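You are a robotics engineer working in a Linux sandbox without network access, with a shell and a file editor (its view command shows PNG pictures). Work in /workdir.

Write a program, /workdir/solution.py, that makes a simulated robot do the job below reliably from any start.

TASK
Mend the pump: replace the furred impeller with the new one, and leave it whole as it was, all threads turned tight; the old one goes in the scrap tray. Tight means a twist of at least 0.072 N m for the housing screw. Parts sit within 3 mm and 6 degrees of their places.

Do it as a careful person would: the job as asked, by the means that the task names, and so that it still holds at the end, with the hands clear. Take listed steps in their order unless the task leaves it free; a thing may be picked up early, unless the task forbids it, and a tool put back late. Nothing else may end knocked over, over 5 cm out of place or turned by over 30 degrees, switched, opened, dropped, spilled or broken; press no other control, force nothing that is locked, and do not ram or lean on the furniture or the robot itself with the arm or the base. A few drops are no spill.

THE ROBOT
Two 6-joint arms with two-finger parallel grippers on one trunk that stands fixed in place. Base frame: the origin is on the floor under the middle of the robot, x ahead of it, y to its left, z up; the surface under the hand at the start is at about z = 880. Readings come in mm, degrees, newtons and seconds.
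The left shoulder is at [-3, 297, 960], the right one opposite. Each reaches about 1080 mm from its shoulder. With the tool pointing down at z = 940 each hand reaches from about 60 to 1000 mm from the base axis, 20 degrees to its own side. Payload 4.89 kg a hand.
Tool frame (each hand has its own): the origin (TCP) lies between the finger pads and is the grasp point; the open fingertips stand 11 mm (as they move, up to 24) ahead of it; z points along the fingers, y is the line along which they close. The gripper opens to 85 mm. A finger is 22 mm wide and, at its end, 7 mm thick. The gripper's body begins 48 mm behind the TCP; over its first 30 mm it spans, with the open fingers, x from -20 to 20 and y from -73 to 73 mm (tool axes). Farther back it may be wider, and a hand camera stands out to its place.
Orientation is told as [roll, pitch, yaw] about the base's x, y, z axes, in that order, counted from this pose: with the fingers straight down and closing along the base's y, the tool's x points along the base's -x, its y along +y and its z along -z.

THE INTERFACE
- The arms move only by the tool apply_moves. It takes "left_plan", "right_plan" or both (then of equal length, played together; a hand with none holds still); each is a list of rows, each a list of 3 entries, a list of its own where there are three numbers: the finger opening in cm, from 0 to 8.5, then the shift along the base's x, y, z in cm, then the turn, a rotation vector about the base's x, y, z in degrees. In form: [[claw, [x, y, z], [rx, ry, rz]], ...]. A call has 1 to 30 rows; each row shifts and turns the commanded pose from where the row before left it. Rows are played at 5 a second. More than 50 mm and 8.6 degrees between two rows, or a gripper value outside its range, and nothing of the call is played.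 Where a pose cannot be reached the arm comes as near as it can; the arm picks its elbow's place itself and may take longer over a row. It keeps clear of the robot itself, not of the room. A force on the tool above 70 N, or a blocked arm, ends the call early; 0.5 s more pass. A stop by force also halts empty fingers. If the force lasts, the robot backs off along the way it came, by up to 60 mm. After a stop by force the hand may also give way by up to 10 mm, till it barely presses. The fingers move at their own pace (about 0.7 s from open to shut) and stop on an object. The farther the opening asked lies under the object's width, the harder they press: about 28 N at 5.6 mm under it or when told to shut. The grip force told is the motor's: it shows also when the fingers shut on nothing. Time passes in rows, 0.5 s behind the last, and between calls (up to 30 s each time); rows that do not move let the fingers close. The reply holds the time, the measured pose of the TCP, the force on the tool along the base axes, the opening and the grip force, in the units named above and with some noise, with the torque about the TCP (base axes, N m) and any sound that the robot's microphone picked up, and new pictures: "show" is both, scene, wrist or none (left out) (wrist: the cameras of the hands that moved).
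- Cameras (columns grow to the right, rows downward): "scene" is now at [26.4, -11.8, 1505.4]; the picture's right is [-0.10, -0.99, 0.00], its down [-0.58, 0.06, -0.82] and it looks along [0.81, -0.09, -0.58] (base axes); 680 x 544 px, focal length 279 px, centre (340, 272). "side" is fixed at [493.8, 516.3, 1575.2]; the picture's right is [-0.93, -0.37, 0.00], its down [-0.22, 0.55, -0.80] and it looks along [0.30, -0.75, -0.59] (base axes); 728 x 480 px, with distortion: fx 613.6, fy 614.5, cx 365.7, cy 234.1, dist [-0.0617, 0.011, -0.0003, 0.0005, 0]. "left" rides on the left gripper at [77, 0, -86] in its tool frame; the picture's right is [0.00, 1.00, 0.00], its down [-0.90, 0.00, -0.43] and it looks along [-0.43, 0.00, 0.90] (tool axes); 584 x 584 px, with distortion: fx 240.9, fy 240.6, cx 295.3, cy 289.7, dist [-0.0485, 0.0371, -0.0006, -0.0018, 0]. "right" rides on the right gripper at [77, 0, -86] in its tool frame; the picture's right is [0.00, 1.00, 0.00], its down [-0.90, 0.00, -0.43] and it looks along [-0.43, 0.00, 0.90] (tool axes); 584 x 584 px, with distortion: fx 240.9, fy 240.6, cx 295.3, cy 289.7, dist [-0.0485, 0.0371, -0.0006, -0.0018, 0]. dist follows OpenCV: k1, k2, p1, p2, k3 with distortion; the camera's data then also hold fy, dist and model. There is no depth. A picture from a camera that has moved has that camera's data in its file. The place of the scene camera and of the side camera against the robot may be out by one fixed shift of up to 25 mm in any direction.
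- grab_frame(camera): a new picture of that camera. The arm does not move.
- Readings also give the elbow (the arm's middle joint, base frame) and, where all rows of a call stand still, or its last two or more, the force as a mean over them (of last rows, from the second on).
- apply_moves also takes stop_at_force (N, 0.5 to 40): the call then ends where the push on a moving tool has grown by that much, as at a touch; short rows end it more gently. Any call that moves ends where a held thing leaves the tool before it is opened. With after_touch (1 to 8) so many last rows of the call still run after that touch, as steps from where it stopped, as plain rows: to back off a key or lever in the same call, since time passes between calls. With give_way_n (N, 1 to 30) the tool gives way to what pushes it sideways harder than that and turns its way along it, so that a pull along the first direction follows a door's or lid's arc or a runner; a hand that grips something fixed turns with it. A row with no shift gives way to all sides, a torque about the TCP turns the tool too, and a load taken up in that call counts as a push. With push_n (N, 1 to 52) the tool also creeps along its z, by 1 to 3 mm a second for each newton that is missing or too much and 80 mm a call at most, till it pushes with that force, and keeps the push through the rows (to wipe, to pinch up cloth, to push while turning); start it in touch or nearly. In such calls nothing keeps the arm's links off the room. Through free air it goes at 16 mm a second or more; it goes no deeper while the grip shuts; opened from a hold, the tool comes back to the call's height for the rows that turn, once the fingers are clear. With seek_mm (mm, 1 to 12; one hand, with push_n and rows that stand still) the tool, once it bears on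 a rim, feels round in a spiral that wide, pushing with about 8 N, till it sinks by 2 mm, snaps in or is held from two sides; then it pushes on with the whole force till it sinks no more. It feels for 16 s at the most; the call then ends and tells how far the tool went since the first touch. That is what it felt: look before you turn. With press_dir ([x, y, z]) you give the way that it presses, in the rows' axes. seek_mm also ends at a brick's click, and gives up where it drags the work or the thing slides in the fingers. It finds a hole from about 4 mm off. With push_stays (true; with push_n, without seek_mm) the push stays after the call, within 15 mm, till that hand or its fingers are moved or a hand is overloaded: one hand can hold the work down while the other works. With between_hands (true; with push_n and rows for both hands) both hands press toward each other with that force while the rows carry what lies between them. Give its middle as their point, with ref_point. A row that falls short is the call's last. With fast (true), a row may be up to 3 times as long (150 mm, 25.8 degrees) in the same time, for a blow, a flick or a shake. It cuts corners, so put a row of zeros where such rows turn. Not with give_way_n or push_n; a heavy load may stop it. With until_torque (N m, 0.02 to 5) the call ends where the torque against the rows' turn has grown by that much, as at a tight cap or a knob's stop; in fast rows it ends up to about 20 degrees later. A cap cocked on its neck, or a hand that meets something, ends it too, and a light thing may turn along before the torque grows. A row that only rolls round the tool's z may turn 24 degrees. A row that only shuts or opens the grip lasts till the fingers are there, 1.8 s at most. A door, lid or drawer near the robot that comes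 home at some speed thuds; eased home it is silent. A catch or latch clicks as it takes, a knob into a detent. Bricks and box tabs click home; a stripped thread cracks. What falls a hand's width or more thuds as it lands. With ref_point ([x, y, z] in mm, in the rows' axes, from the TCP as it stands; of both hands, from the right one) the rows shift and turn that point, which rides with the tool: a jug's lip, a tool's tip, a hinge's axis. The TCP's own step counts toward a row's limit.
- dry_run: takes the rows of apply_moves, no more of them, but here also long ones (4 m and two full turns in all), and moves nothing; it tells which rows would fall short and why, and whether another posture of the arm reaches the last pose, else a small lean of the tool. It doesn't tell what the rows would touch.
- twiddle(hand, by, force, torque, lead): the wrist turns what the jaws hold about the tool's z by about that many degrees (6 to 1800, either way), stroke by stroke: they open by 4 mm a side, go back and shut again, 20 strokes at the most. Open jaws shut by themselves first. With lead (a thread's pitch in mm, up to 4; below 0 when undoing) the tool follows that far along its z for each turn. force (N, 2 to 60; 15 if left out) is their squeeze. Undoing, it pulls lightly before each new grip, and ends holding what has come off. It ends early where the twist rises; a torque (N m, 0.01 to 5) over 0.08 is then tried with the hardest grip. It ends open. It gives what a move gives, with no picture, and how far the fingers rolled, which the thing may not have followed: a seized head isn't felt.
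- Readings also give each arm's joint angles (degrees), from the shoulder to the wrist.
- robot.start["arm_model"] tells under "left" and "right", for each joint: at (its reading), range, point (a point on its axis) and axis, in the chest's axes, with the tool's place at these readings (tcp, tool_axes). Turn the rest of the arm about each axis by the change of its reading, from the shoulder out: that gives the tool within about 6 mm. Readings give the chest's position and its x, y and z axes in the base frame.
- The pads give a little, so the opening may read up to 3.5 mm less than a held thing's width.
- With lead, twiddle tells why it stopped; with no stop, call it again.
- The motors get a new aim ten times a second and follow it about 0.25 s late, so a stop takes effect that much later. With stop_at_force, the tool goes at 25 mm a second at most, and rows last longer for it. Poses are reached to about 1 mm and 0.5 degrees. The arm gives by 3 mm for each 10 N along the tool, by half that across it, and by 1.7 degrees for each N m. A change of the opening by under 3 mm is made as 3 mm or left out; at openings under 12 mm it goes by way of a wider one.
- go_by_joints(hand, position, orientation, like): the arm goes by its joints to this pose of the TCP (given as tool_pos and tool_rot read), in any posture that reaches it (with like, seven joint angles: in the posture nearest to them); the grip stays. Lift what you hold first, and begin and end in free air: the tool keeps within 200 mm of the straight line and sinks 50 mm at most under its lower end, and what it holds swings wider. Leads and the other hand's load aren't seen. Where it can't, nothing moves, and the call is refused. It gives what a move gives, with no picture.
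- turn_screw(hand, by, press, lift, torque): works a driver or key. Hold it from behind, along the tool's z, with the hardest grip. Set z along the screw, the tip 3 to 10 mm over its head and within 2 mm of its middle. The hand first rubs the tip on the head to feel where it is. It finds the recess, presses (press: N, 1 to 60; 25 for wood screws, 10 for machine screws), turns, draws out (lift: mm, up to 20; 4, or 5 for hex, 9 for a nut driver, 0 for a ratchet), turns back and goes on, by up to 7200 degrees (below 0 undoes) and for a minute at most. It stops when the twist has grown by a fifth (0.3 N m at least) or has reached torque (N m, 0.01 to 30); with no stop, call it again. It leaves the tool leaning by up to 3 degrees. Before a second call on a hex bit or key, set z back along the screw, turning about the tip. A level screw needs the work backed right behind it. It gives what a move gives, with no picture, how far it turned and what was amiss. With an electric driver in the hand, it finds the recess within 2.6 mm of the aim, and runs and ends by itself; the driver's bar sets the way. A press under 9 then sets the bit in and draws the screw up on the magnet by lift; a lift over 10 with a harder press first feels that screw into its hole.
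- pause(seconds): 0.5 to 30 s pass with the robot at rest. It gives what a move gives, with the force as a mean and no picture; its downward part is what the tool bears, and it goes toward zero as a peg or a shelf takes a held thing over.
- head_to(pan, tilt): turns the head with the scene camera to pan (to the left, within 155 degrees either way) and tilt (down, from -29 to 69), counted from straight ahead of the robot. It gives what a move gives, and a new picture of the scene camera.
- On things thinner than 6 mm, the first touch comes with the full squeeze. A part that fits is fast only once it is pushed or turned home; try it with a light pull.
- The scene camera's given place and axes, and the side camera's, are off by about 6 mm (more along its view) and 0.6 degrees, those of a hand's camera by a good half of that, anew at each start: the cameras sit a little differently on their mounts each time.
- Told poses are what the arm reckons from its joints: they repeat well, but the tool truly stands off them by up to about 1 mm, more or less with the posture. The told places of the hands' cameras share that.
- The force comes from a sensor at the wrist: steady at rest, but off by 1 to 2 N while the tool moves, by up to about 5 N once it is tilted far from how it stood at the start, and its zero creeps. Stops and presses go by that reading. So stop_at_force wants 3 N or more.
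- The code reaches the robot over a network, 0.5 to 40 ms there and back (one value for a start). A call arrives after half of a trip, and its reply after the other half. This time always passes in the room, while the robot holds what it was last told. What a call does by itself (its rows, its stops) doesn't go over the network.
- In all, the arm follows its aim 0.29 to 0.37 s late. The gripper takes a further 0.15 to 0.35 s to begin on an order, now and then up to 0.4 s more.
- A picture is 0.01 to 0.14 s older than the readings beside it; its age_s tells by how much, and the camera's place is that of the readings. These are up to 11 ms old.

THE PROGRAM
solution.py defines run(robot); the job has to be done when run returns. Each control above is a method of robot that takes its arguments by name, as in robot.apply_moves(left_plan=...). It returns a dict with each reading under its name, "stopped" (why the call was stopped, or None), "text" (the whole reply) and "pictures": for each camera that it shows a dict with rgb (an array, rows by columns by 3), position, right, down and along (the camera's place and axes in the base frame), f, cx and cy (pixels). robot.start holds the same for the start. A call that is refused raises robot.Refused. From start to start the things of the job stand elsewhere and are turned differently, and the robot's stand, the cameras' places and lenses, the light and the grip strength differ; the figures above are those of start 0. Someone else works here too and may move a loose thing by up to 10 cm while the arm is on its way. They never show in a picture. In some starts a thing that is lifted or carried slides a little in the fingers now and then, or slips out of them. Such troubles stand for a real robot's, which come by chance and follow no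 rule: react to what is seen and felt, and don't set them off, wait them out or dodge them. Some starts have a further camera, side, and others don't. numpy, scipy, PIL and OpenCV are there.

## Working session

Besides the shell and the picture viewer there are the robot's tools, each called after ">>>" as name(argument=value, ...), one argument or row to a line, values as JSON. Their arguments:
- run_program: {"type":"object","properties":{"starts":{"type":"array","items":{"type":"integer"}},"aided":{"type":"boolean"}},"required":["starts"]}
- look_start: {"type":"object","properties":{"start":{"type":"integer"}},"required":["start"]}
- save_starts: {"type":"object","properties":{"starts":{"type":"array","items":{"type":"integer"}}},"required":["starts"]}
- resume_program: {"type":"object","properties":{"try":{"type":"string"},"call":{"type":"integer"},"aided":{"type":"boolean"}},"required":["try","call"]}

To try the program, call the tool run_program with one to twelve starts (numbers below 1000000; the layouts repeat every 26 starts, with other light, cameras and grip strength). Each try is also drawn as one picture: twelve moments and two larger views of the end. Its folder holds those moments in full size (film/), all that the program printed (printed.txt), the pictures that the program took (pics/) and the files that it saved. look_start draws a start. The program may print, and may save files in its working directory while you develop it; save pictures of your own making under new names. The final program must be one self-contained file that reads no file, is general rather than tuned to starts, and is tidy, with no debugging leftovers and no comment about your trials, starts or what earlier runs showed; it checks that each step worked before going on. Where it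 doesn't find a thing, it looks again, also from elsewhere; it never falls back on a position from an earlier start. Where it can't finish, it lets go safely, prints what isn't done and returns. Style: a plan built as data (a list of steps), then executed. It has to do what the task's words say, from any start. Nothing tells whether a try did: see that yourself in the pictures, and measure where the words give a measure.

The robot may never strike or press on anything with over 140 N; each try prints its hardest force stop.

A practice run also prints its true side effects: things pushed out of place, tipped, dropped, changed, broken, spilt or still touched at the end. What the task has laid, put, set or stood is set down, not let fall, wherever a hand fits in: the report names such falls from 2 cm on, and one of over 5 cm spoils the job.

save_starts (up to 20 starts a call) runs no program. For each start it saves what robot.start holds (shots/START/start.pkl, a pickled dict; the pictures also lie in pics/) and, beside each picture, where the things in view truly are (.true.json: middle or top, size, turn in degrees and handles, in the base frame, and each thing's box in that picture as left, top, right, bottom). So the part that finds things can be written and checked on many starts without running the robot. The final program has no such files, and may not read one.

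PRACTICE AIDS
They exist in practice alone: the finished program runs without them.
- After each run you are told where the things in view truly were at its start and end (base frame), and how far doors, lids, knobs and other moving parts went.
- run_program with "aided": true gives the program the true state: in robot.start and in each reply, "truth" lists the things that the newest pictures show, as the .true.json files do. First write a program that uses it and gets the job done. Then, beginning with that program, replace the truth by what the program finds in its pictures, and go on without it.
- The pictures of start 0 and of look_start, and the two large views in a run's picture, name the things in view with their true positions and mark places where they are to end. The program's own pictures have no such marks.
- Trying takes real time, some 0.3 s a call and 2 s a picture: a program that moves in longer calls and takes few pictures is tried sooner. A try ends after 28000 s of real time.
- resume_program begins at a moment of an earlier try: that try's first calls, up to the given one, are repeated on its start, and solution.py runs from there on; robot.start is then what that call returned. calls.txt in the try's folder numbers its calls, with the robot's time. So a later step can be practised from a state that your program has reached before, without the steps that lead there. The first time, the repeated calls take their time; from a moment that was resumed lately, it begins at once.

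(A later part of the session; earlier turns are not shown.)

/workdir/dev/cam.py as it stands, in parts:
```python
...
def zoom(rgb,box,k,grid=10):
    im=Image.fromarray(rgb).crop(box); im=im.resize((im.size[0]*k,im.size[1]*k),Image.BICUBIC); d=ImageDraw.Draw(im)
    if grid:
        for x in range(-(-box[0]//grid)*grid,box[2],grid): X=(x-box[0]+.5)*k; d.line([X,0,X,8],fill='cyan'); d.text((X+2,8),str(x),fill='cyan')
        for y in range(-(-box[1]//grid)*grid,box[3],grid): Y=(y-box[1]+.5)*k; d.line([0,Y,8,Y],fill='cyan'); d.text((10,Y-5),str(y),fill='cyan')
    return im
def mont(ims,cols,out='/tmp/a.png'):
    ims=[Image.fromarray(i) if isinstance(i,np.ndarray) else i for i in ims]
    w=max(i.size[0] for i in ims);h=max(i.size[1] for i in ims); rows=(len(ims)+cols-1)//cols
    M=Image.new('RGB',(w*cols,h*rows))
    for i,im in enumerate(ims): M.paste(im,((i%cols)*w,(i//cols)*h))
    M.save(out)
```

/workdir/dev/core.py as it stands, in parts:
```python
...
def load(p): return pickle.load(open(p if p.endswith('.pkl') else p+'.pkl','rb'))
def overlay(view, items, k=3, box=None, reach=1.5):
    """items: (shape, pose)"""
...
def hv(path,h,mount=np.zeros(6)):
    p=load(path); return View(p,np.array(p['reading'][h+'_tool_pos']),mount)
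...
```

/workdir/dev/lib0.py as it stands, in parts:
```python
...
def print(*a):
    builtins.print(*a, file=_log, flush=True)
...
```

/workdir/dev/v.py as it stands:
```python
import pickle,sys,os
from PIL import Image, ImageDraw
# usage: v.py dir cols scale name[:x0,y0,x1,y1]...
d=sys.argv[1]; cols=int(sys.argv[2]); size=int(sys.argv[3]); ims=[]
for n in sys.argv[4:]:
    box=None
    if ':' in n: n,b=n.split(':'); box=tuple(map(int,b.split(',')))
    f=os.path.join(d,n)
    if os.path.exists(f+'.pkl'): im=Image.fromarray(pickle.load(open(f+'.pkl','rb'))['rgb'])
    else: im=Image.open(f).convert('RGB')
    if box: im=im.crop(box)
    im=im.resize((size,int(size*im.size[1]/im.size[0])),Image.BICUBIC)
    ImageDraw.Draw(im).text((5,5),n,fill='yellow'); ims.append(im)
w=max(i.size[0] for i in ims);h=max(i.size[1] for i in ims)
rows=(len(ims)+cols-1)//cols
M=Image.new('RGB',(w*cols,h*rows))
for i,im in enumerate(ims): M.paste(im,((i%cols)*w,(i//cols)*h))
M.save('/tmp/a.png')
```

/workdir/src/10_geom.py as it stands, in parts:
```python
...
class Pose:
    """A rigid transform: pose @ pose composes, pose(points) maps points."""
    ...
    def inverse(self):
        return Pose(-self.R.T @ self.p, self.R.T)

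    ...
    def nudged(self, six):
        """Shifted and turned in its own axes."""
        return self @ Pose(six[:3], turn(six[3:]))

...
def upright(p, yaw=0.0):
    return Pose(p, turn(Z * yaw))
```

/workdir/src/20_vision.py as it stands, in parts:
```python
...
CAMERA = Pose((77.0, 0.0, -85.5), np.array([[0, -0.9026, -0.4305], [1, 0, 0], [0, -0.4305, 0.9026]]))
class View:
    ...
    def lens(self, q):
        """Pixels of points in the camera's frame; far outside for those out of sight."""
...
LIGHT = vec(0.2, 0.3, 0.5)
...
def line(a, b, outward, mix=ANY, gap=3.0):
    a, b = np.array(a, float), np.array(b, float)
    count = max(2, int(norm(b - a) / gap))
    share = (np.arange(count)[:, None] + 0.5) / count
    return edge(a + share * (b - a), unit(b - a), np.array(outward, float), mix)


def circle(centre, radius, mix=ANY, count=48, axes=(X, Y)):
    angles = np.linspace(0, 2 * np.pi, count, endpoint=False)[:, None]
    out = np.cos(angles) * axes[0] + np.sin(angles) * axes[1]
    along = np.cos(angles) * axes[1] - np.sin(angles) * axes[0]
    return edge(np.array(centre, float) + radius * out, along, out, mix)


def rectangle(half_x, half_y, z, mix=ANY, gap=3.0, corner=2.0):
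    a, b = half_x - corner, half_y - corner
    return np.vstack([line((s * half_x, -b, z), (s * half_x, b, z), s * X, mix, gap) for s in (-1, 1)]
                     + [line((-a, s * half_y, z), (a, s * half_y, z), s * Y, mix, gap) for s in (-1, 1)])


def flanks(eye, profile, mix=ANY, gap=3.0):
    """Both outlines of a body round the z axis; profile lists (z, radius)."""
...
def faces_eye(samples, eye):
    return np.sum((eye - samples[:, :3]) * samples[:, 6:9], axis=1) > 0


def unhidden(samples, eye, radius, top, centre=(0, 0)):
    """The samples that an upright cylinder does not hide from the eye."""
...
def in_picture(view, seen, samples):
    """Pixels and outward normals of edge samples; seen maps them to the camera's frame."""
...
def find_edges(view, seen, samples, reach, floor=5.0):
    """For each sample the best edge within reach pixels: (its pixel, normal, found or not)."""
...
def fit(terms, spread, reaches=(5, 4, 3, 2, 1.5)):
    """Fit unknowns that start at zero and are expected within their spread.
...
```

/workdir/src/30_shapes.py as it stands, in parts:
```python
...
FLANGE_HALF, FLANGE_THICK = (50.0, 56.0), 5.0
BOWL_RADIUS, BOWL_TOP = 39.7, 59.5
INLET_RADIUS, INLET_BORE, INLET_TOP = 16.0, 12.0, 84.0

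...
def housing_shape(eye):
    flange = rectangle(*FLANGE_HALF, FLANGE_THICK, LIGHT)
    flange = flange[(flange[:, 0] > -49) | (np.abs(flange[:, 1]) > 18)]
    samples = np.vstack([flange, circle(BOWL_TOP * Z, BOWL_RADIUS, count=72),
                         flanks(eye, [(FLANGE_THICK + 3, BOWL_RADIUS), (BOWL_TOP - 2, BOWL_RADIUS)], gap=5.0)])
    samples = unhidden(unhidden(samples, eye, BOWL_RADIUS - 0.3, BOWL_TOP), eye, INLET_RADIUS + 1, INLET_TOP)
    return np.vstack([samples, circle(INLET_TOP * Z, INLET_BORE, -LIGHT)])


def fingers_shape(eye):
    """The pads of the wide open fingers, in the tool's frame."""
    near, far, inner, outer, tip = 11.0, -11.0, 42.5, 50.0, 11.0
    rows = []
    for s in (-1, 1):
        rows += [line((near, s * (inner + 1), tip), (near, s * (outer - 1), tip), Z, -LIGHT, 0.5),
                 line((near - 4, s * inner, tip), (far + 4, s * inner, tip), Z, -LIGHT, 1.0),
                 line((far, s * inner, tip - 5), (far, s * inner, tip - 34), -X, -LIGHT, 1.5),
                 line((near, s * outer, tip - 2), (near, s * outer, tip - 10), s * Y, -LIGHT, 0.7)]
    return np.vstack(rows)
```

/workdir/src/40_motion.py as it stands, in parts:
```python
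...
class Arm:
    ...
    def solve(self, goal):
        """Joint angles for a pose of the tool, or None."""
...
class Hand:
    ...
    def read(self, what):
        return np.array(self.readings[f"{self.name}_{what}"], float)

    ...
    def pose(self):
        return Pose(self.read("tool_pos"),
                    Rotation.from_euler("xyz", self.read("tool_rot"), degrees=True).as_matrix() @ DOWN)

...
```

View /tmp/a.png

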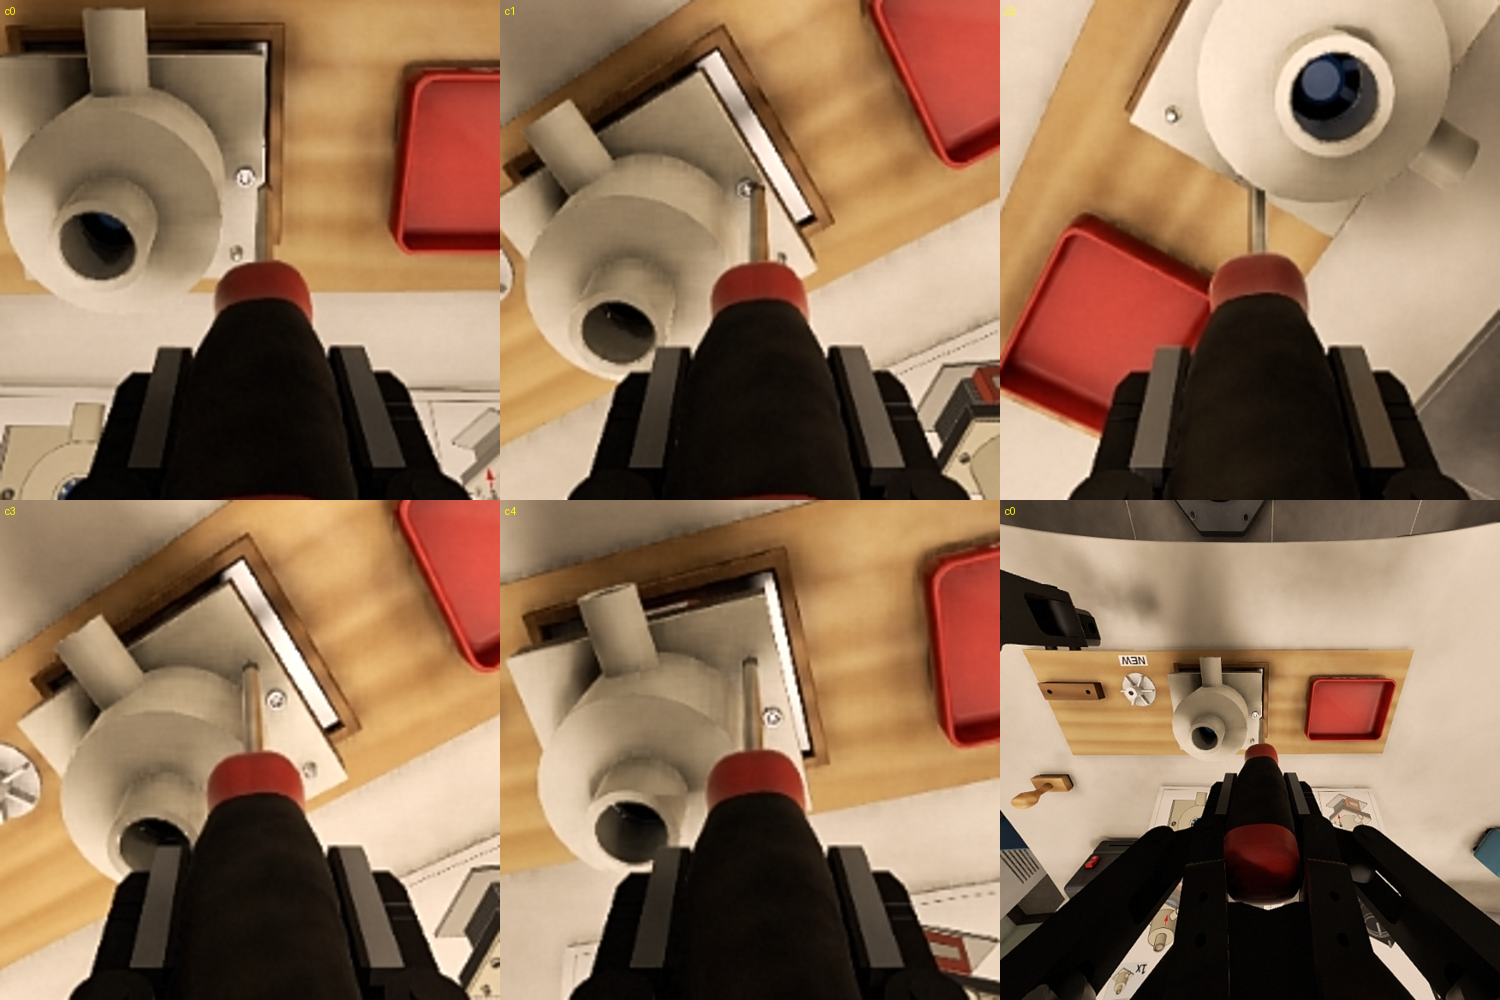

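```bash
cd /workdir/dev; cat > t4.py <<'E'
from core import *
import core, time, sys
# joint fit: mount + board + housing, per hand, with truth heights
res={}
for run,P in (('007_start22',(745,80)),('007_start9',(795,-20))):
  for h,ids in (('right',range(1,13)),('left',range(13,25))):
    ids=[i for i in ids if os.path.exists(f'../runs/{run}/v{i:03d}.pkl')]
    V=[hv(f'../runs/{run}/v{i:03d}',h) for i in ids]
    B=upright((*P,890))
    terms=[]
    for v in V:
        terms.append((v,board_shape,lambda x,v=v:v.told.nudged(x[:6]).inverse()@B.nudged(x[6:12])))
        terms.append((v,housing_shape,lambda x,v=v:v.told.nudged(x[:6]).inverse()@B.nudged(x[6:12])@Pose((0,0,66)).nudged(x[12:])))
    t=time.time()
    x,sh=fit(terms,[4,4,4,.4,.4,.4,10,10,10,.1,.1,5,2,2,0,0,0,1],(12,9,7,5,4,3,2,1.5,1.5))
    print(run,h,x.round(2),np.round(sh,2),round(time.time()-t,1))
    xf,shf=fit([(V[0],fingers_shape,lambda x:CAMERA.nudged(x).inverse())],[4,4,4,.05,.05,.05],(14,10,7,5,3,2,1.5))
    print('   fingers',xf.round(2),shf)
    res[run,h]=x
pickle.dump(res,open('cal007.pkl','wb'))
E
python3 t4.py; grep -h -A0 "" ../runs/007_start22/log.txt | head -5
```

```text
007_start22 right [ 0.14 -0.58  5.13  0.18 -0.12 -0.11  0.05  0.71  0.05  0.03 -0.02  0.07
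  0.08 -0.24  0.    0.    0.    0.  ] [0.93 0.81 0.91 0.64 0.78 0.68 0.85 0.76 0.51 0.75 0.16 0.56 0.57 0.75
 0.68 0.65 0.9  0.67 0.98 0.74 0.73 0.49 0.64 0.59] 1.4
   fingers [-0.09 -0.51  5.92  0.   -0.01 -0.01] [np.float64(0.6545454545454545)]
007_start22 left [-4.34 -0.7   3.14 -0.06  0.03  0.08 -0.11 -0.   -0.15 -0.01 -0.05  0.04
  0.19 -0.11  0.    0.    0.   -0.  ] [0.96 0.83 0.7  0.65 0.87 0.71 0.97 0.7  0.66 0.73 0.37 0.72 0.35 0.78
 0.9  0.67 0.77 0.69 0.91 0.69 0.89 0.64 0.75 0.59] 1.4
   fingers [-2.12 -2.59 -3.27 -0.    0.    0.  ] [np.float64(0.509090909090909)]
007_start9 right [ 1.   -1.76 -0.7   0.07  0.26 -0.39 -0.4   0.06 -0.76 -0.05  0.09  0.05
  0.22 -0.53  0.    0.    0.   -0.08] [0.88 0.7  0.83 0.61 0.69 0.73 0.86 0.71 0.41 0.81 0.3  0.51 0.66 0.57
 0.72 0.55 0.81 0.6  0.92 0.66 0.76 0.46 0.77 0.52] 1.4
   fingers [ 1.96 -3.65 -0.05  0.    0.    0.  ] [np.float64(0.4909090909090909)]
007_start9 left [-0.26  3.01 -0.93  0.22  0.05  0.08 -0.18 -0.13 -0.71  0.01  0.07 -0.02
  0.15  0.14  0.    0.    0.    0.05] [0.84 0.75 0.66 0.69 0.8  0.72 0.9  0.73 0.5  0.75 0.25 0.64 0.41 0.82
 0.87 0.67 0.72 0.77 0.71 0.68 0.72 0.39 0.67 0.59] 1.4
   fingers [-0.26  3.07 -0.1  -0.    0.    0.  ] [np.float64(0.6272727272727273)]
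0 0 6 t 4.2 right [678.6, 31.5, 1189.8] [0.1, 0.0, 36.2] F [0.3, 0.3, 0.0] T [-0.04, 0.04, 0.01] op 85.3 0.0 J 18.6 -10.1 
-60 0 3 t 6.9 right [722.0, 62.2, 1113.2] [-0.1, 0.1, -23.9] F [-0.2, 0.1, -0.2] T [-0.02, -0.03, 0.0] op 85.3 0.1 J 13.8 50.5 
-110 -10 1 t 9.6 right [745.1, 45.7, 1110.2] [0.0, 10.1, -73.9] F [-0.1, 0.1, -0.5] T [0.02, -0.03, 0.0] op 85.3 0.1 J 20.3 95.9 
-150 -25 0 t 11.9 right [716.5, 15.6, 1097.2] [-0.1, 25.0, -114.0] F [0.6, 0.8, 0.2] T [-0.09, 0.09, 0.02] op 85.3 0.1 J 67.5 134.8 
-40 25 0 t 16.2 right [671.4, 84.8, 1106.3] [-0.2, -25.0, -3.8] F [1.4, 0.7, 0.3] T [-0.09, 0.18, -0.08] op 85.3 0.1 J 62.3 35.6 
```

```bash
cd /workdir/dev; cat > t5.py <<'E'
from core import *
res=pickle.load(open('cal007.pkl','rb'))
ims=[]
for (run,h),x in res.items():
    i=1 if h=='right' else 13
    Vs=[hv(f'../runs/{run}/v{j:03d}',h,x[:6]) for j in range(i,i+12)]
    v=Vs[0]
    v.rgb=np.median([u.rgb for u in Vs],0).astype(np.uint8) if 0 else v.rgb
    v.rgb=(255*(v.rgb/255.)**0.6).astype(np.uint8)
    ims.append(overlay(v,[(fingers_shape,v.tool)],5,(140,315,450,435)))
mont(ims,1)
E
python3 t5.py
```

```text
(no output)
```

View /tmp/a.png

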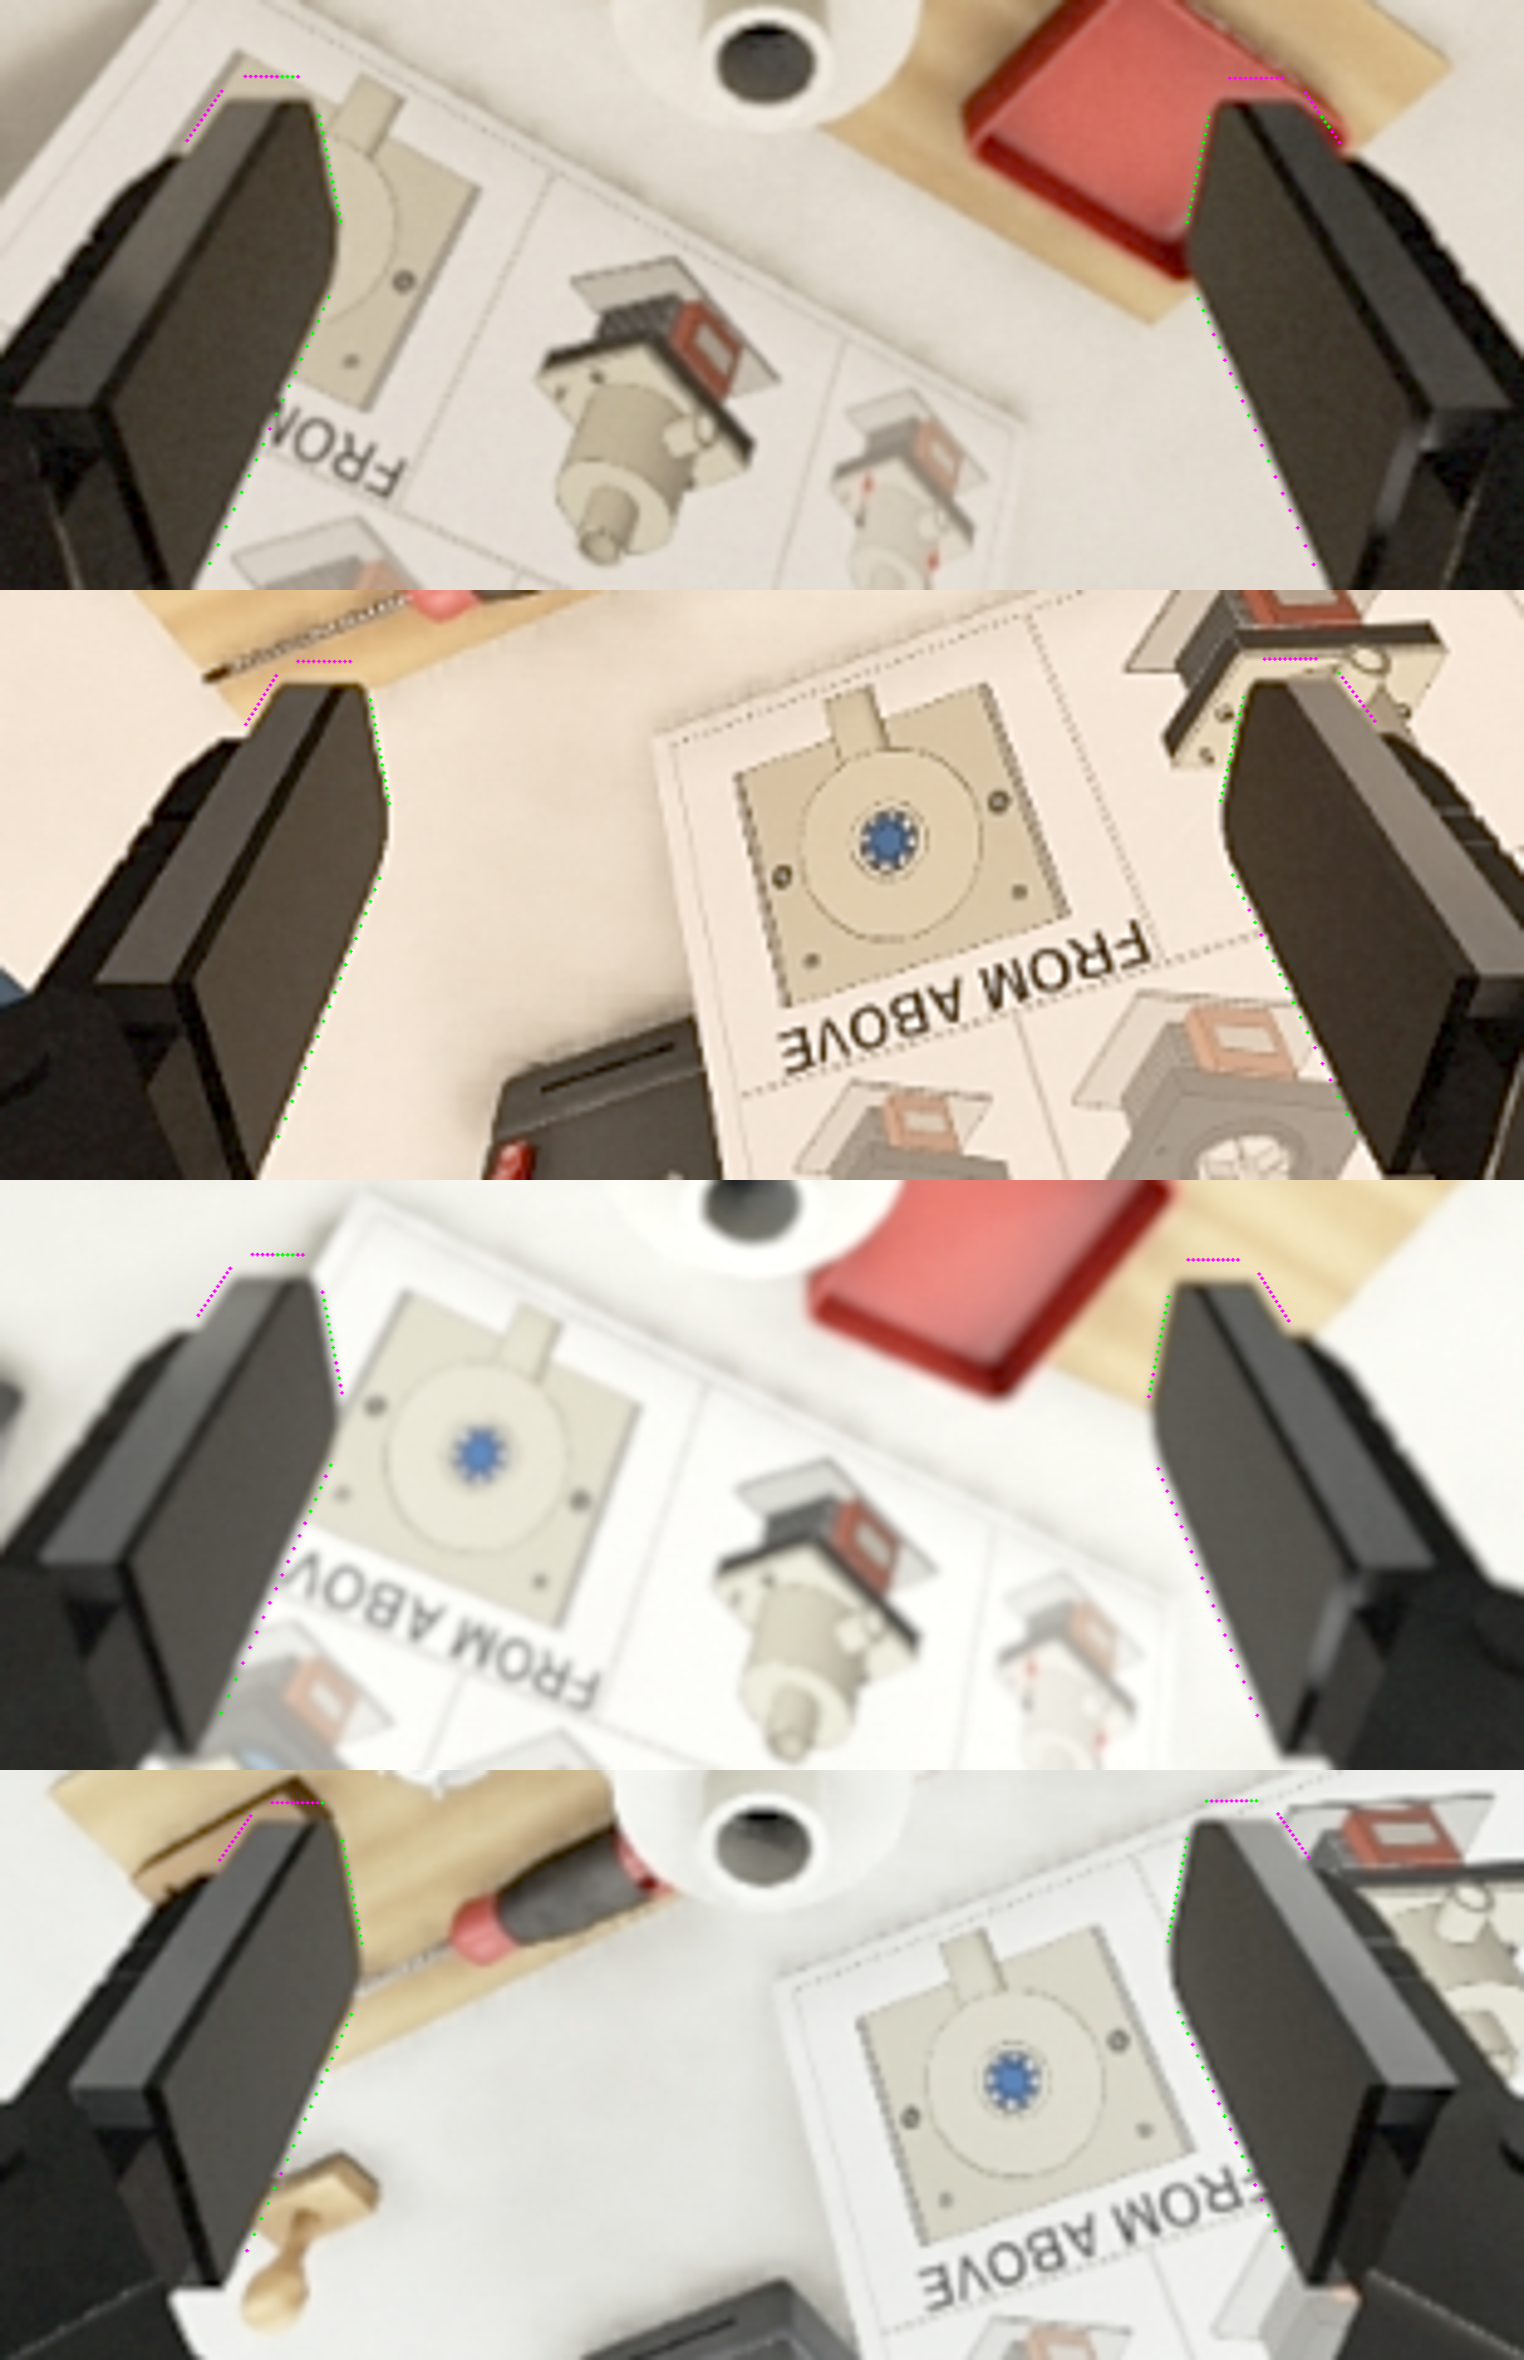

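```bash
cd /workdir/dev; cat > t6.py <<'E'
from core import *
res=pickle.load(open('cal007.pkl','rb'))
# per-segment pixel residuals -> mm along outward direction
def segs(near,far,inner,outer,tip,near2,inner2):
    out={}
    for s in (-1,1):
        out['top',s]=line((near, s * (inner + 2), tip), (near, s * (outer - 2), tip), X, -LIGHT, 0.5)
        out['end',s]=line((near - 3, s * inner2, tip), (far + 6, s * inner2, tip), -s*Y, -LIGHT, 1.0)
        out['far',s]=line((far, s * inner, tip - 7), (far, s * inner, tip - 34), -X, -LIGHT, 1.5)
        out['out',s]=line((near2, s * outer, tip - 2), (near2, s * outer, tip - 9), s * Y, -LIGHT, 0.7)
    return out
S=segs(8.5,-11,42.5,50,11,9,42.5)
for (run,h),x in res.items():
    i=1 if h=='right' else 13
    Vs=[hv(f'../runs/{run}/v{j:03d}',h,x[:6]) for j in range(i,i+12)]
    row=[]
    for k,s in S.items():
        d=[]
        for v in Vs:
            seen=v.pose.inverse()@v.tool
            px,n=in_picture(v,seen,s); g,_,f=find_edges(v,seen,s,3,15)
            per=np.sum((v.lens(seen(s[:,:3]+s[:,6:9]))-px)*n,1)
            d+=list((np.sum((g-px)*n,1)/per)[f])
        row.append(f'{k[0]}{k[1]:+d} {np.median(d):5.2f}')
    print(run,h,' '.join(row), v.rgb.shape, load(f'../runs/{run}/v{i:03d}')['reading'][h+'_opening'])
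E
python3 t6.py
```

```text
007_start22 right top-1 -0.06 end-1 -0.16 far-1 -0.50 out-1  0.58 top+1 -0.03 end+1 -0.31 far+1 -0.71 out+1  0.70 (584, 584, 3) 85.3
007_start22 left top-1 -0.04 end-1 -0.15 far-1 -0.42 out-1  0.57 top+1  0.11 end+1 -0.25 far+1 -0.67 out+1  1.00 (584, 584, 3) 85.3
007_start9 right top-1 -0.20 end-1 -0.33 far-1 -0.81 out-1  0.50 top+1 -0.11 end+1 -0.36 far+1 -1.01 out+1  0.50 (584, 584, 3) 85.3
007_start9 left top-1  0.31 end-1 -0.12 far-1 -0.65 out-1  0.73 top+1  0.25 end+1 -0.21 far+1 -0.70 out+1  0.78 (584, 584, 3) 85.3
```

```bash
cd /workdir/dev; python3 - <<'E'
import re
p='../src/30_shapes.py'; s=open(p).read()
a=s.index('def fingers_shape')
s=s[:a]+'''def fingers_shape(eye):
    """The outline of the wide open fingers' pads, in the tool's frame."""
    rows = []
    for s in (-1, 1):
        rows += [line((8.5, s * 44.5, 11), (8.5, s * 48, 11), X, -LIGHT, 0.4),
                 line((5.5, s * 42.75, 11), (-5, s * 42.75, 11), -s * Y, -LIGHT, 1.0),
                 line((-10.3, s * 42.5, 4), (-10.3, s * 42.5, -23), -X, -LIGHT, 2.0),
                 line((9, s * 50.65, 9), (9, s * 50.65, 3), s * Y, -LIGHT, 1.0)]
    return np.vstack(rows)


'''
open(p,'w').write(s)
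E
cat > t7.py <<'E'
from core import *
res=pickle.load(open('cal007.pkl','rb'))
ims=[]
for (run,h),x in list(res.items())[1:3]:
    i=1 if h=='right' else 13
    P=(745,80) if '22' in run else (795,-20)
    for j in (i+1,i+5,i+7):
        v=hv(f'../runs/{run}/v{j:03d}',h,x[:6])
        H=upright((*P,890)).nudged(x[6:12])@Pose((0,0,66)).nudged(x[12:])
        ims.append(overlay(v,[(housing_shape,H)],520))
mont(ims,3)
E
python3 t7.py
```

```text
(no output)
```

View /tmp/a.png

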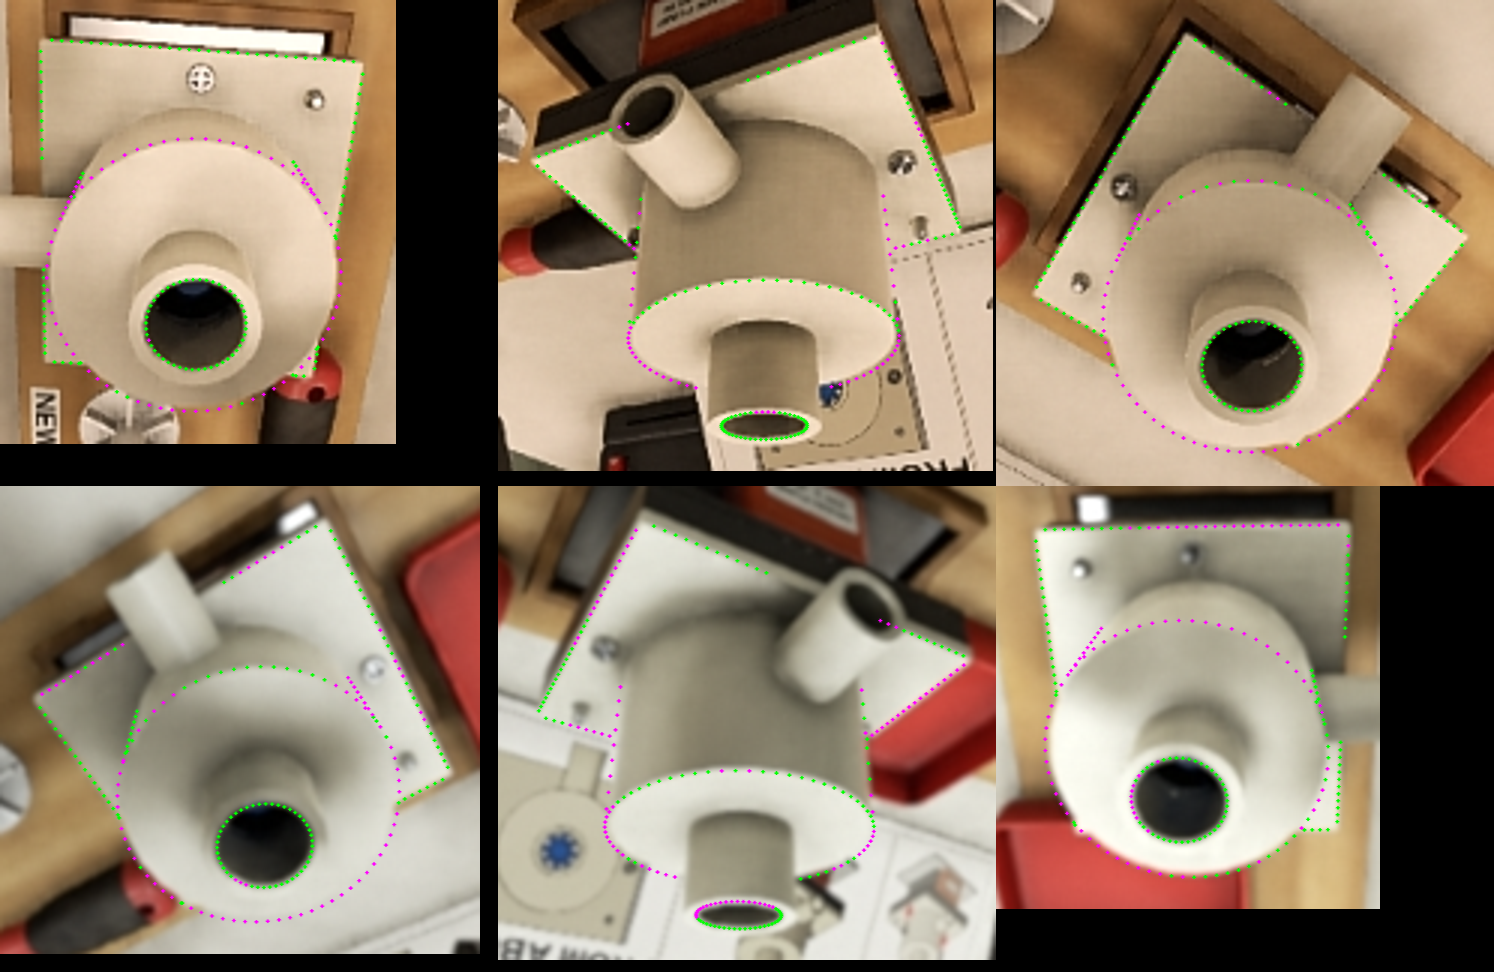

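```bash
cd /workdir/dev; cat > t8.py <<'E'
from core import *
res=pickle.load(open('cal007.pkl','rb'))
def vis(s,eye): return unhidden(unhidden(s, eye, 38.3, 59), eye, INLET_RADIUS + 1, INLET_TOP)
def flange(eye,axis,facing,z):
    f=rectangle(*FLANGE_HALF, z, LIGHT); f=f[(f[:,0]>-49)|(np.abs(f[:,1])>18)]
    f=f[(np.abs(f[:,6+axis])>.5)&(faces_eye(f,eye)==facing)]
    return vis(f,eye)
parts={'bowl':lambda e:unhidden(circle(59*Z,39,count=72),e,17,84),'bore':lambda e:circle(84*Z,12,-LIGHT),'inlet':lambda e:circle(84*Z,16,LIGHT),
 'fx_far':lambda e:flange(e,0,False,5),'fy_far':lambda e:flange(e,1,False,5),'fx_near':lambda e:flange(e,0,True,0),'fy_near':lambda e:flange(e,1,True,0),
 'flank':lambda e:flanks(e,[(8,39),(57,39)])}
for name,shape in parts.items():
  out=[]
  for (run,h),x in res.items():
    i=1 if h=='right' else 13
    P=(745,80) if '22' in run else (795,-20)
    H=upright((*P,890)).nudged(x[6:12])@Pose((0,0,66)).nudged(x[12:])
    A=[];b=[]
    for j in range(i,i+12):
        v=hv(f'../runs/{run}/v{j:03d}',h,x[:6]); seen=v.pose.inverse()@H
        s=shape(seen.inverse().p)
        if not len(s): continue
        px,n=in_picture(v,seen,s); g,_,f=find_edges(v,seen,s,2,10)
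        A.append(np.stack([np.sum((v.lens(seen(s[:,:3]+d))-px)*n,1) for d in (s[:,6:9],Z)],1)[f]); b.append(np.sum((g-px)*n,1)[f])
    A=np.vstack(A);b=np.concatenate(b);w=np.ones(len(b))
    for _ in range(10):
        p=np.linalg.solve((A.T*w)@A+np.eye(2)*.5,(A.T*w)@b); r=b-A@p; w=1/(1+(r/.5)**2)**2
    out.append(f'{p.round(2)} n={len(b)} mad={np.median(abs(r)):.2f}')
  print(name,' | '.join(out))
E
python3 t8.py
```

```text
bowl [-0.02 -0.32] n=526 mad=0.19 | [-0.11 -0.36] n=666 mad=0.15 | [ 0.12 -0.1 ] n=498 mad=0.29 | [-0.07 -0.47] n=567 mad=0.18
bore [-0.21 -0.08] n=566 mad=0.17 | [-0.1 -0.1] n=576 mad=0.18 | [-0.34  0.03] n=563 mad=0.34 | [-0.24 -0.18] n=548 mad=0.16
inlet [0.06 0.69] n=314 mad=0.18 | [-0.01  0.54] n=409 mad=0.16 | [0.19 0.83] n=271 mad=0.28 | [0.03 0.52] n=300 mad=0.20
fx_far [ 0.12 -0.1 ] n=318 mad=0.11 | [-0.07  0.28] n=291 mad=0.09 | [ 0.33 -0.54] n=278 mad=0.18 | [ 0.1  -0.21] n=281 mad=0.10
fy_far [0.15 0.12] n=446 mad=0.14 | [-0.09  0.61] n=504 mad=0.10 | [0.08 1.15] n=458 mad=0.25 | [0.06 0.44] n=454 mad=0.12
fx_near [-0.54  0.02] n=137 mad=0.21 | [-0.23  0.58] n=159 mad=0.20 | [0.11 0.31] n=156 mad=0.21 | [-0.14  0.44] n=148 mad=0.12
fy_near [-0.14  0.54] n=145 mad=0.11 | [-0.49 -0.78] n=96 mad=0.10 | [0.08 1.19] n=159 mad=0.31 | [-0.44 -0.65] n=160 mad=0.09
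flank [-0.28  0.  ] n=181 mad=0.31 | [-0.1  0. ] n=219 mad=0.26 | [-0.04  0.  ] n=161 mad=0.52 | [-0.12  0.  ] n=150 mad=0.29
```

```bash
cd /workdir/dev; python3 - <<'E'
p='../src/30_shapes.py'; s=open(p).read()
s=s.replace("BOWL_RADIUS, BOWL_TOP = 39.7, 59.5","BOWL_RADIUS, BOWL_TOP = 39.0, 58.7").replace("16.0, 12.0, 84.0","16.0, 11.8, 84.1")
s=s.replace("""    flange = flange[(flange[:, 0] > -49) | (np.abs(flange[:, 1]) > 18)]
""","""    flange = flange[(flange[:, 0] > -49) | (np.abs(flange[:, 1]) > 18)]
    flange[faces_eye(flange, eye), 2] = 0.3
""")
open(p,'w').write(s)
E
cat > t9.py <<'E'
from core import *
res=pickle.load(open('cal007.pkl','rb'))
m=res['007_start22','left'][:6]
ims=[]
for n in ('004_start22/b10','004_start22/b11','005_start22/c0'):
    p=load('../runs/'+n); print(p.keys(), p.get('reading',{}).get('left_tool_pos'),p['position'])
    ims.append(zoom(p['rgb'],(280,235,330,295),10))
mont(ims,3)
E
python3 t9.py; cat ../runs/005_start22/log.txt | cut -c1-400; sed -n '/^def run/,$p' ../runs/005_start22/solution.py
```

```text
dict_keys(['position', 'right', 'down', 'along', 'f', 'cx', 'cy', 'fy', 'dist', 'model', 'age_s', 'rgb', 'reading', 'truth']) [601.1, 14.3, 1139.6] [ 524.    76.6 1199.6]
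dict_keys(['position', 'right', 'down', 'along', 'f', 'cx', 'cy', 'fy', 'dist', 'model', 'age_s', 'rgb', 'reading', 'truth']) [745.5, 128.0, 1159.7] [ 668.6  129.1 1245.3]
dict_keys(['position', 'right', 'down', 'along', 'f', 'cx', 'cy', 'fy', 'dist', 'model', 'age_s', 'rgb', 'reading', 'truth']) [746.0, 128.9, 1134.1] [ 668.6  130.  1219.6]
 t 37.1 left [746.0, 128.9, 1134.1] [0.0, -0.3, -0.3] F [-0.3, 0.2, -0.4] T [-0.04, -0.05, 0.02] op 30.0 20.8 J [12.7, 35.4, 0.0, 44.4, 80.1, 90.1, 12.4] None
 t 99.8 left [745.0, 133.0, 1124.9] [-1.3, -0.7, -30.7] F [0.3, 0.0, -0.6] T [-0.02, 0.0, 0.0] op 29.3 20.7 J [11.8, 34.4, 0.0, 47.4, 82.1, 88.5, -18.9] the bit has found no recess
    X turned: 0.0 | stopped: the bit has found no recess {'stopped': 'the bit has found no recess', 'turned': 0.0}
    T housing screw [745.0, 128.0, 957.0] -101.0 0 [949.0, 965.0]
    T housing screw [745.0, 32.0, 957.0] -90.0 0 [949.0, 965.0]
    T cross screwdriver [743.0, 130.0, 1064.0] -100.0 87 [961.0, 1167.0]
    T pump motor [745.0, 80.0, 934.0] -90.0 0 [890.0, 978.0]
 t 111.8 left [737.8, 132.1, 1125.0] [-1.0, -0.3, 120.6] F [-0.1, 0.0, -0.7] T [-0.05, -0.17, 0.01] op 29.3 21.2 J [12.8, 33.4, 0.0, 49.0, 82.9, 90.9, 133.4] the bit has left its recess
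    X turned: -128.0 | stopped: the bit has left its recess {'stopped': 'the bit has left its recess', 'turned': -128.0}
    T housing screw [745.0, 128.0, 957.0] 36.0 0 [949.0, 965.0]
    T housing screw [745.0, 32.0, 957.0] -90.0 0 [949.0, 965.0]
    T cross screwdriver [743.0, 131.0, 1065.0] -3.0 87 [961.0, 1168.0]
    T pump motor [745.0, 80.0, 934.0] -90.0 0 [890.0, 978.0]
 t 174.6 left [736.2, 126.8, 1123.5] [-2.3, -0.9, -32.3] F [-0.2, -0.1, -0.5] T [0.1, -0.06, 0.0] op 29.3 20.3 J [12.2, 33.4, 0.0, 49.3, 82.7, 87.6, -20.1] the bit has found no recess
    X turned: 0.0 | stopped: the bit has found no recess {'stopped': 'the bit has found no recess', 'turned': 0.0}
    T housing screw [745.0, 128.0, 957.0] 36.0 0 [949.0, 965.0]
    T housing screw [745.0, 32.0, 957.0] -90.0 0 [949.0, 965.0]
    T cross screwdriver [730.0, 124.0, 1063.0] -144.0 85 [960.0, 1167.0]
    T pump motor [745.0, 80.0, 934.0] -90.0 0 [890.0, 978.0]
 t 237.1 left [729.4, 126.6, 1123.3] [-2.1, -1.0, -13.8] F [-0.4, 0.8, 1.0] T [0.01, 0.07, -0.02] op 29.3 20.8 J [12.4, 31.7, 0.0, 52.2, 84.9, 87.9, -1.4] the bit has found no recess
    X turned: 0.0 | stopped: the bit has found no recess {'stopped': 'the bit has found no recess', 'turned': 0.0}
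    T housing screw [745.0, 127.0, 957.0] 36.0 0 [949.0, 965.0]
    T housing screw [745.0, 31.0, 957.0] -90.0 0 [949.0, 965.0]
    T cross screwdriver [724.0, 122.0, 1063.0] -132.0 85 [960.0, 1167.0]
    T pump motor [745.0, 79.0, 934.0] -90.0 0 [890.0, 978.0]
def run(robot):
    x = X.__new__(X); x.r = robot; x.claw = {'left': 0, 'right': 50}
    x.last = robot.pause(seconds=0.5)
    P = np.array([745., 80, 0])
    h = 'left'
    x.go('right', P + [-90, -120, 1050], rpy(0, 0, 0), claw=85)
    x.go(h, P + [1, 49, 965 + 163 + 6], rpy(0, 0, 0), step=10); x.st(h)
    x.shot(h, 'c0')
    for i in range(4):
        x.last = robot.turn_screw(hand=h, by=-720, press=10, lift=4); x.st(h); extra(x.last)
        x.shot(h, f'c{i+1}')
        tr(robot.grab_frame(camera='scene'), 'screw', 'motor')
```

View /tmp/a.png

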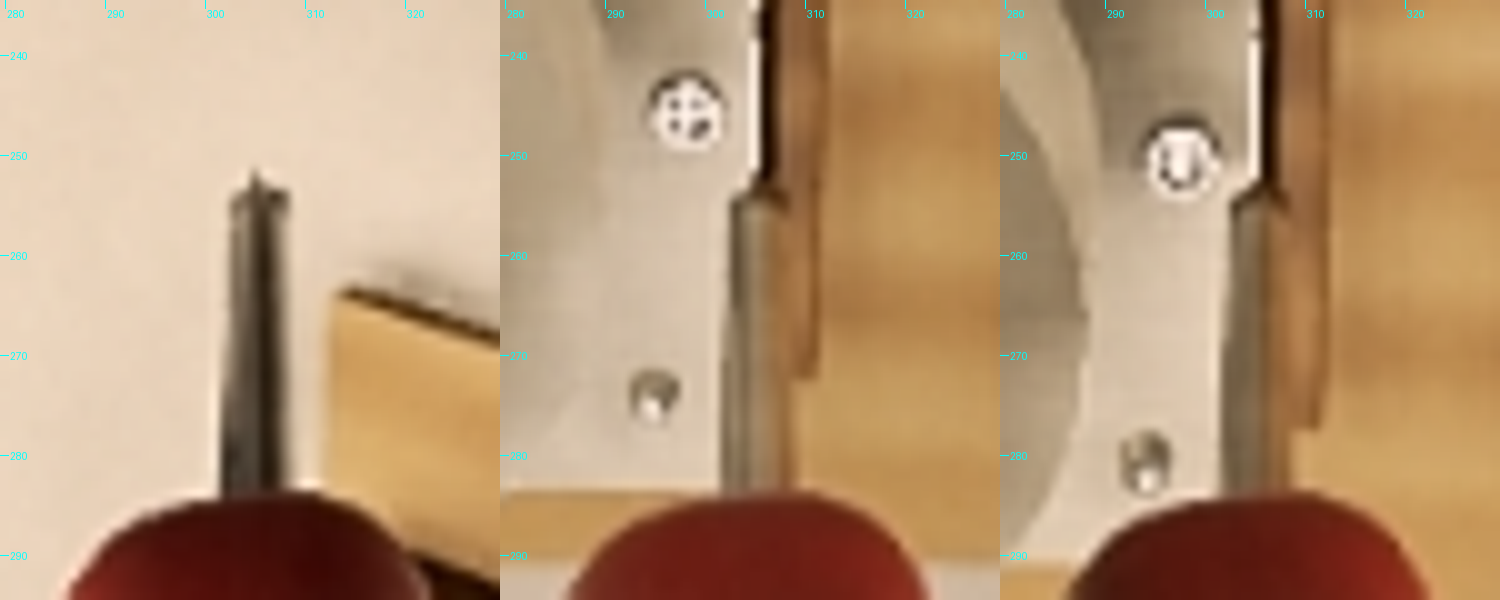

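```bash
cd /workdir; python3 dev/v.py runs/004_start22 4 390 b0 b1 b2 b3 b4 b5 b6 b7 b8 b9 b10 b11; sed -n '/^def run/,$p' runs/004_start22/solution.py
```

```text
def run(robot):
    x = X(robot)
    H = np.array(truth(robot.start, 'pump housing')[0]['centre']) + [9, 0, 0]
    P = np.array([H[0], H[1], 0.])
    x.go('left', [520, 330, 1150], rpy(0, 0, 0))
    h = 'right'
    g = P + [60, -154, 915]
    x.go(h, g + [0, 0, 150], rpy(0, 0, 90), claw=50); x.st(h)
    x.go(h, g + [0, 0, 40]); x.st(h)
    x.shot(h, 'b0')
    x.go(h, g, step=10); x.st(h)
    x.grip(h, 0); x.st(h)
    x.shot(h, 'b1')
    x.go(h, g + [0, 0, 20], step=10); x.st(h)
    x.go(h, g + [0, -20, 200]); x.st(h)
    Rr = rotv([45, 0, 0]) @ rpy(0, 0, 90)
    Q = np.array([600., -20, 1120])
    x.go(h, Q, Rr); x.st(h)
    x.shot(h, 'b2')
    d = Rr[:, 0]
    end = Q + 10 * Rr[:, 2] - 81 * d
    Rl = rpy(-45, 0, 0)
    h = 'left'
    x.go(h, end - 50 * d, Rl, claw=55); x.st(h)
    x.shot(h, 'b3')
    x.go(h, end + 43 * d, Rl, step=10, stop_at_force=8); x.st(h)
    x.shot(h, 'b4'); x.shot('right', 'b5'); x.shot('scene', 'b6'); x.shot('side', 'b7')
    x.grip(h, 0); x.st(h); x.st('right')
    x.grip('right', 50); x.st(h); x.st('right')
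    x.shot(h, 'b8')
    x.go('right', Q - 80 * Rr[:, 2]); x.st('right')
    x.shot('right', 'b9'); x.shot(h, 'b10')
    print(robot.grab_frame(camera='scene')['truth'])
    x.go('right', [550, -300, 1150], rpy(0, 0, 0))
    x.go(h, [650, 100, 1200], rpy(0, 0, 0)); x.st(h)
    x.go(h, P + [0, 48, 1160], rpy(0, 0, 0)); x.st(h)
    x.shot(h, 'b11')
    print(robot.grab_frame(camera='scene')['truth'])
```

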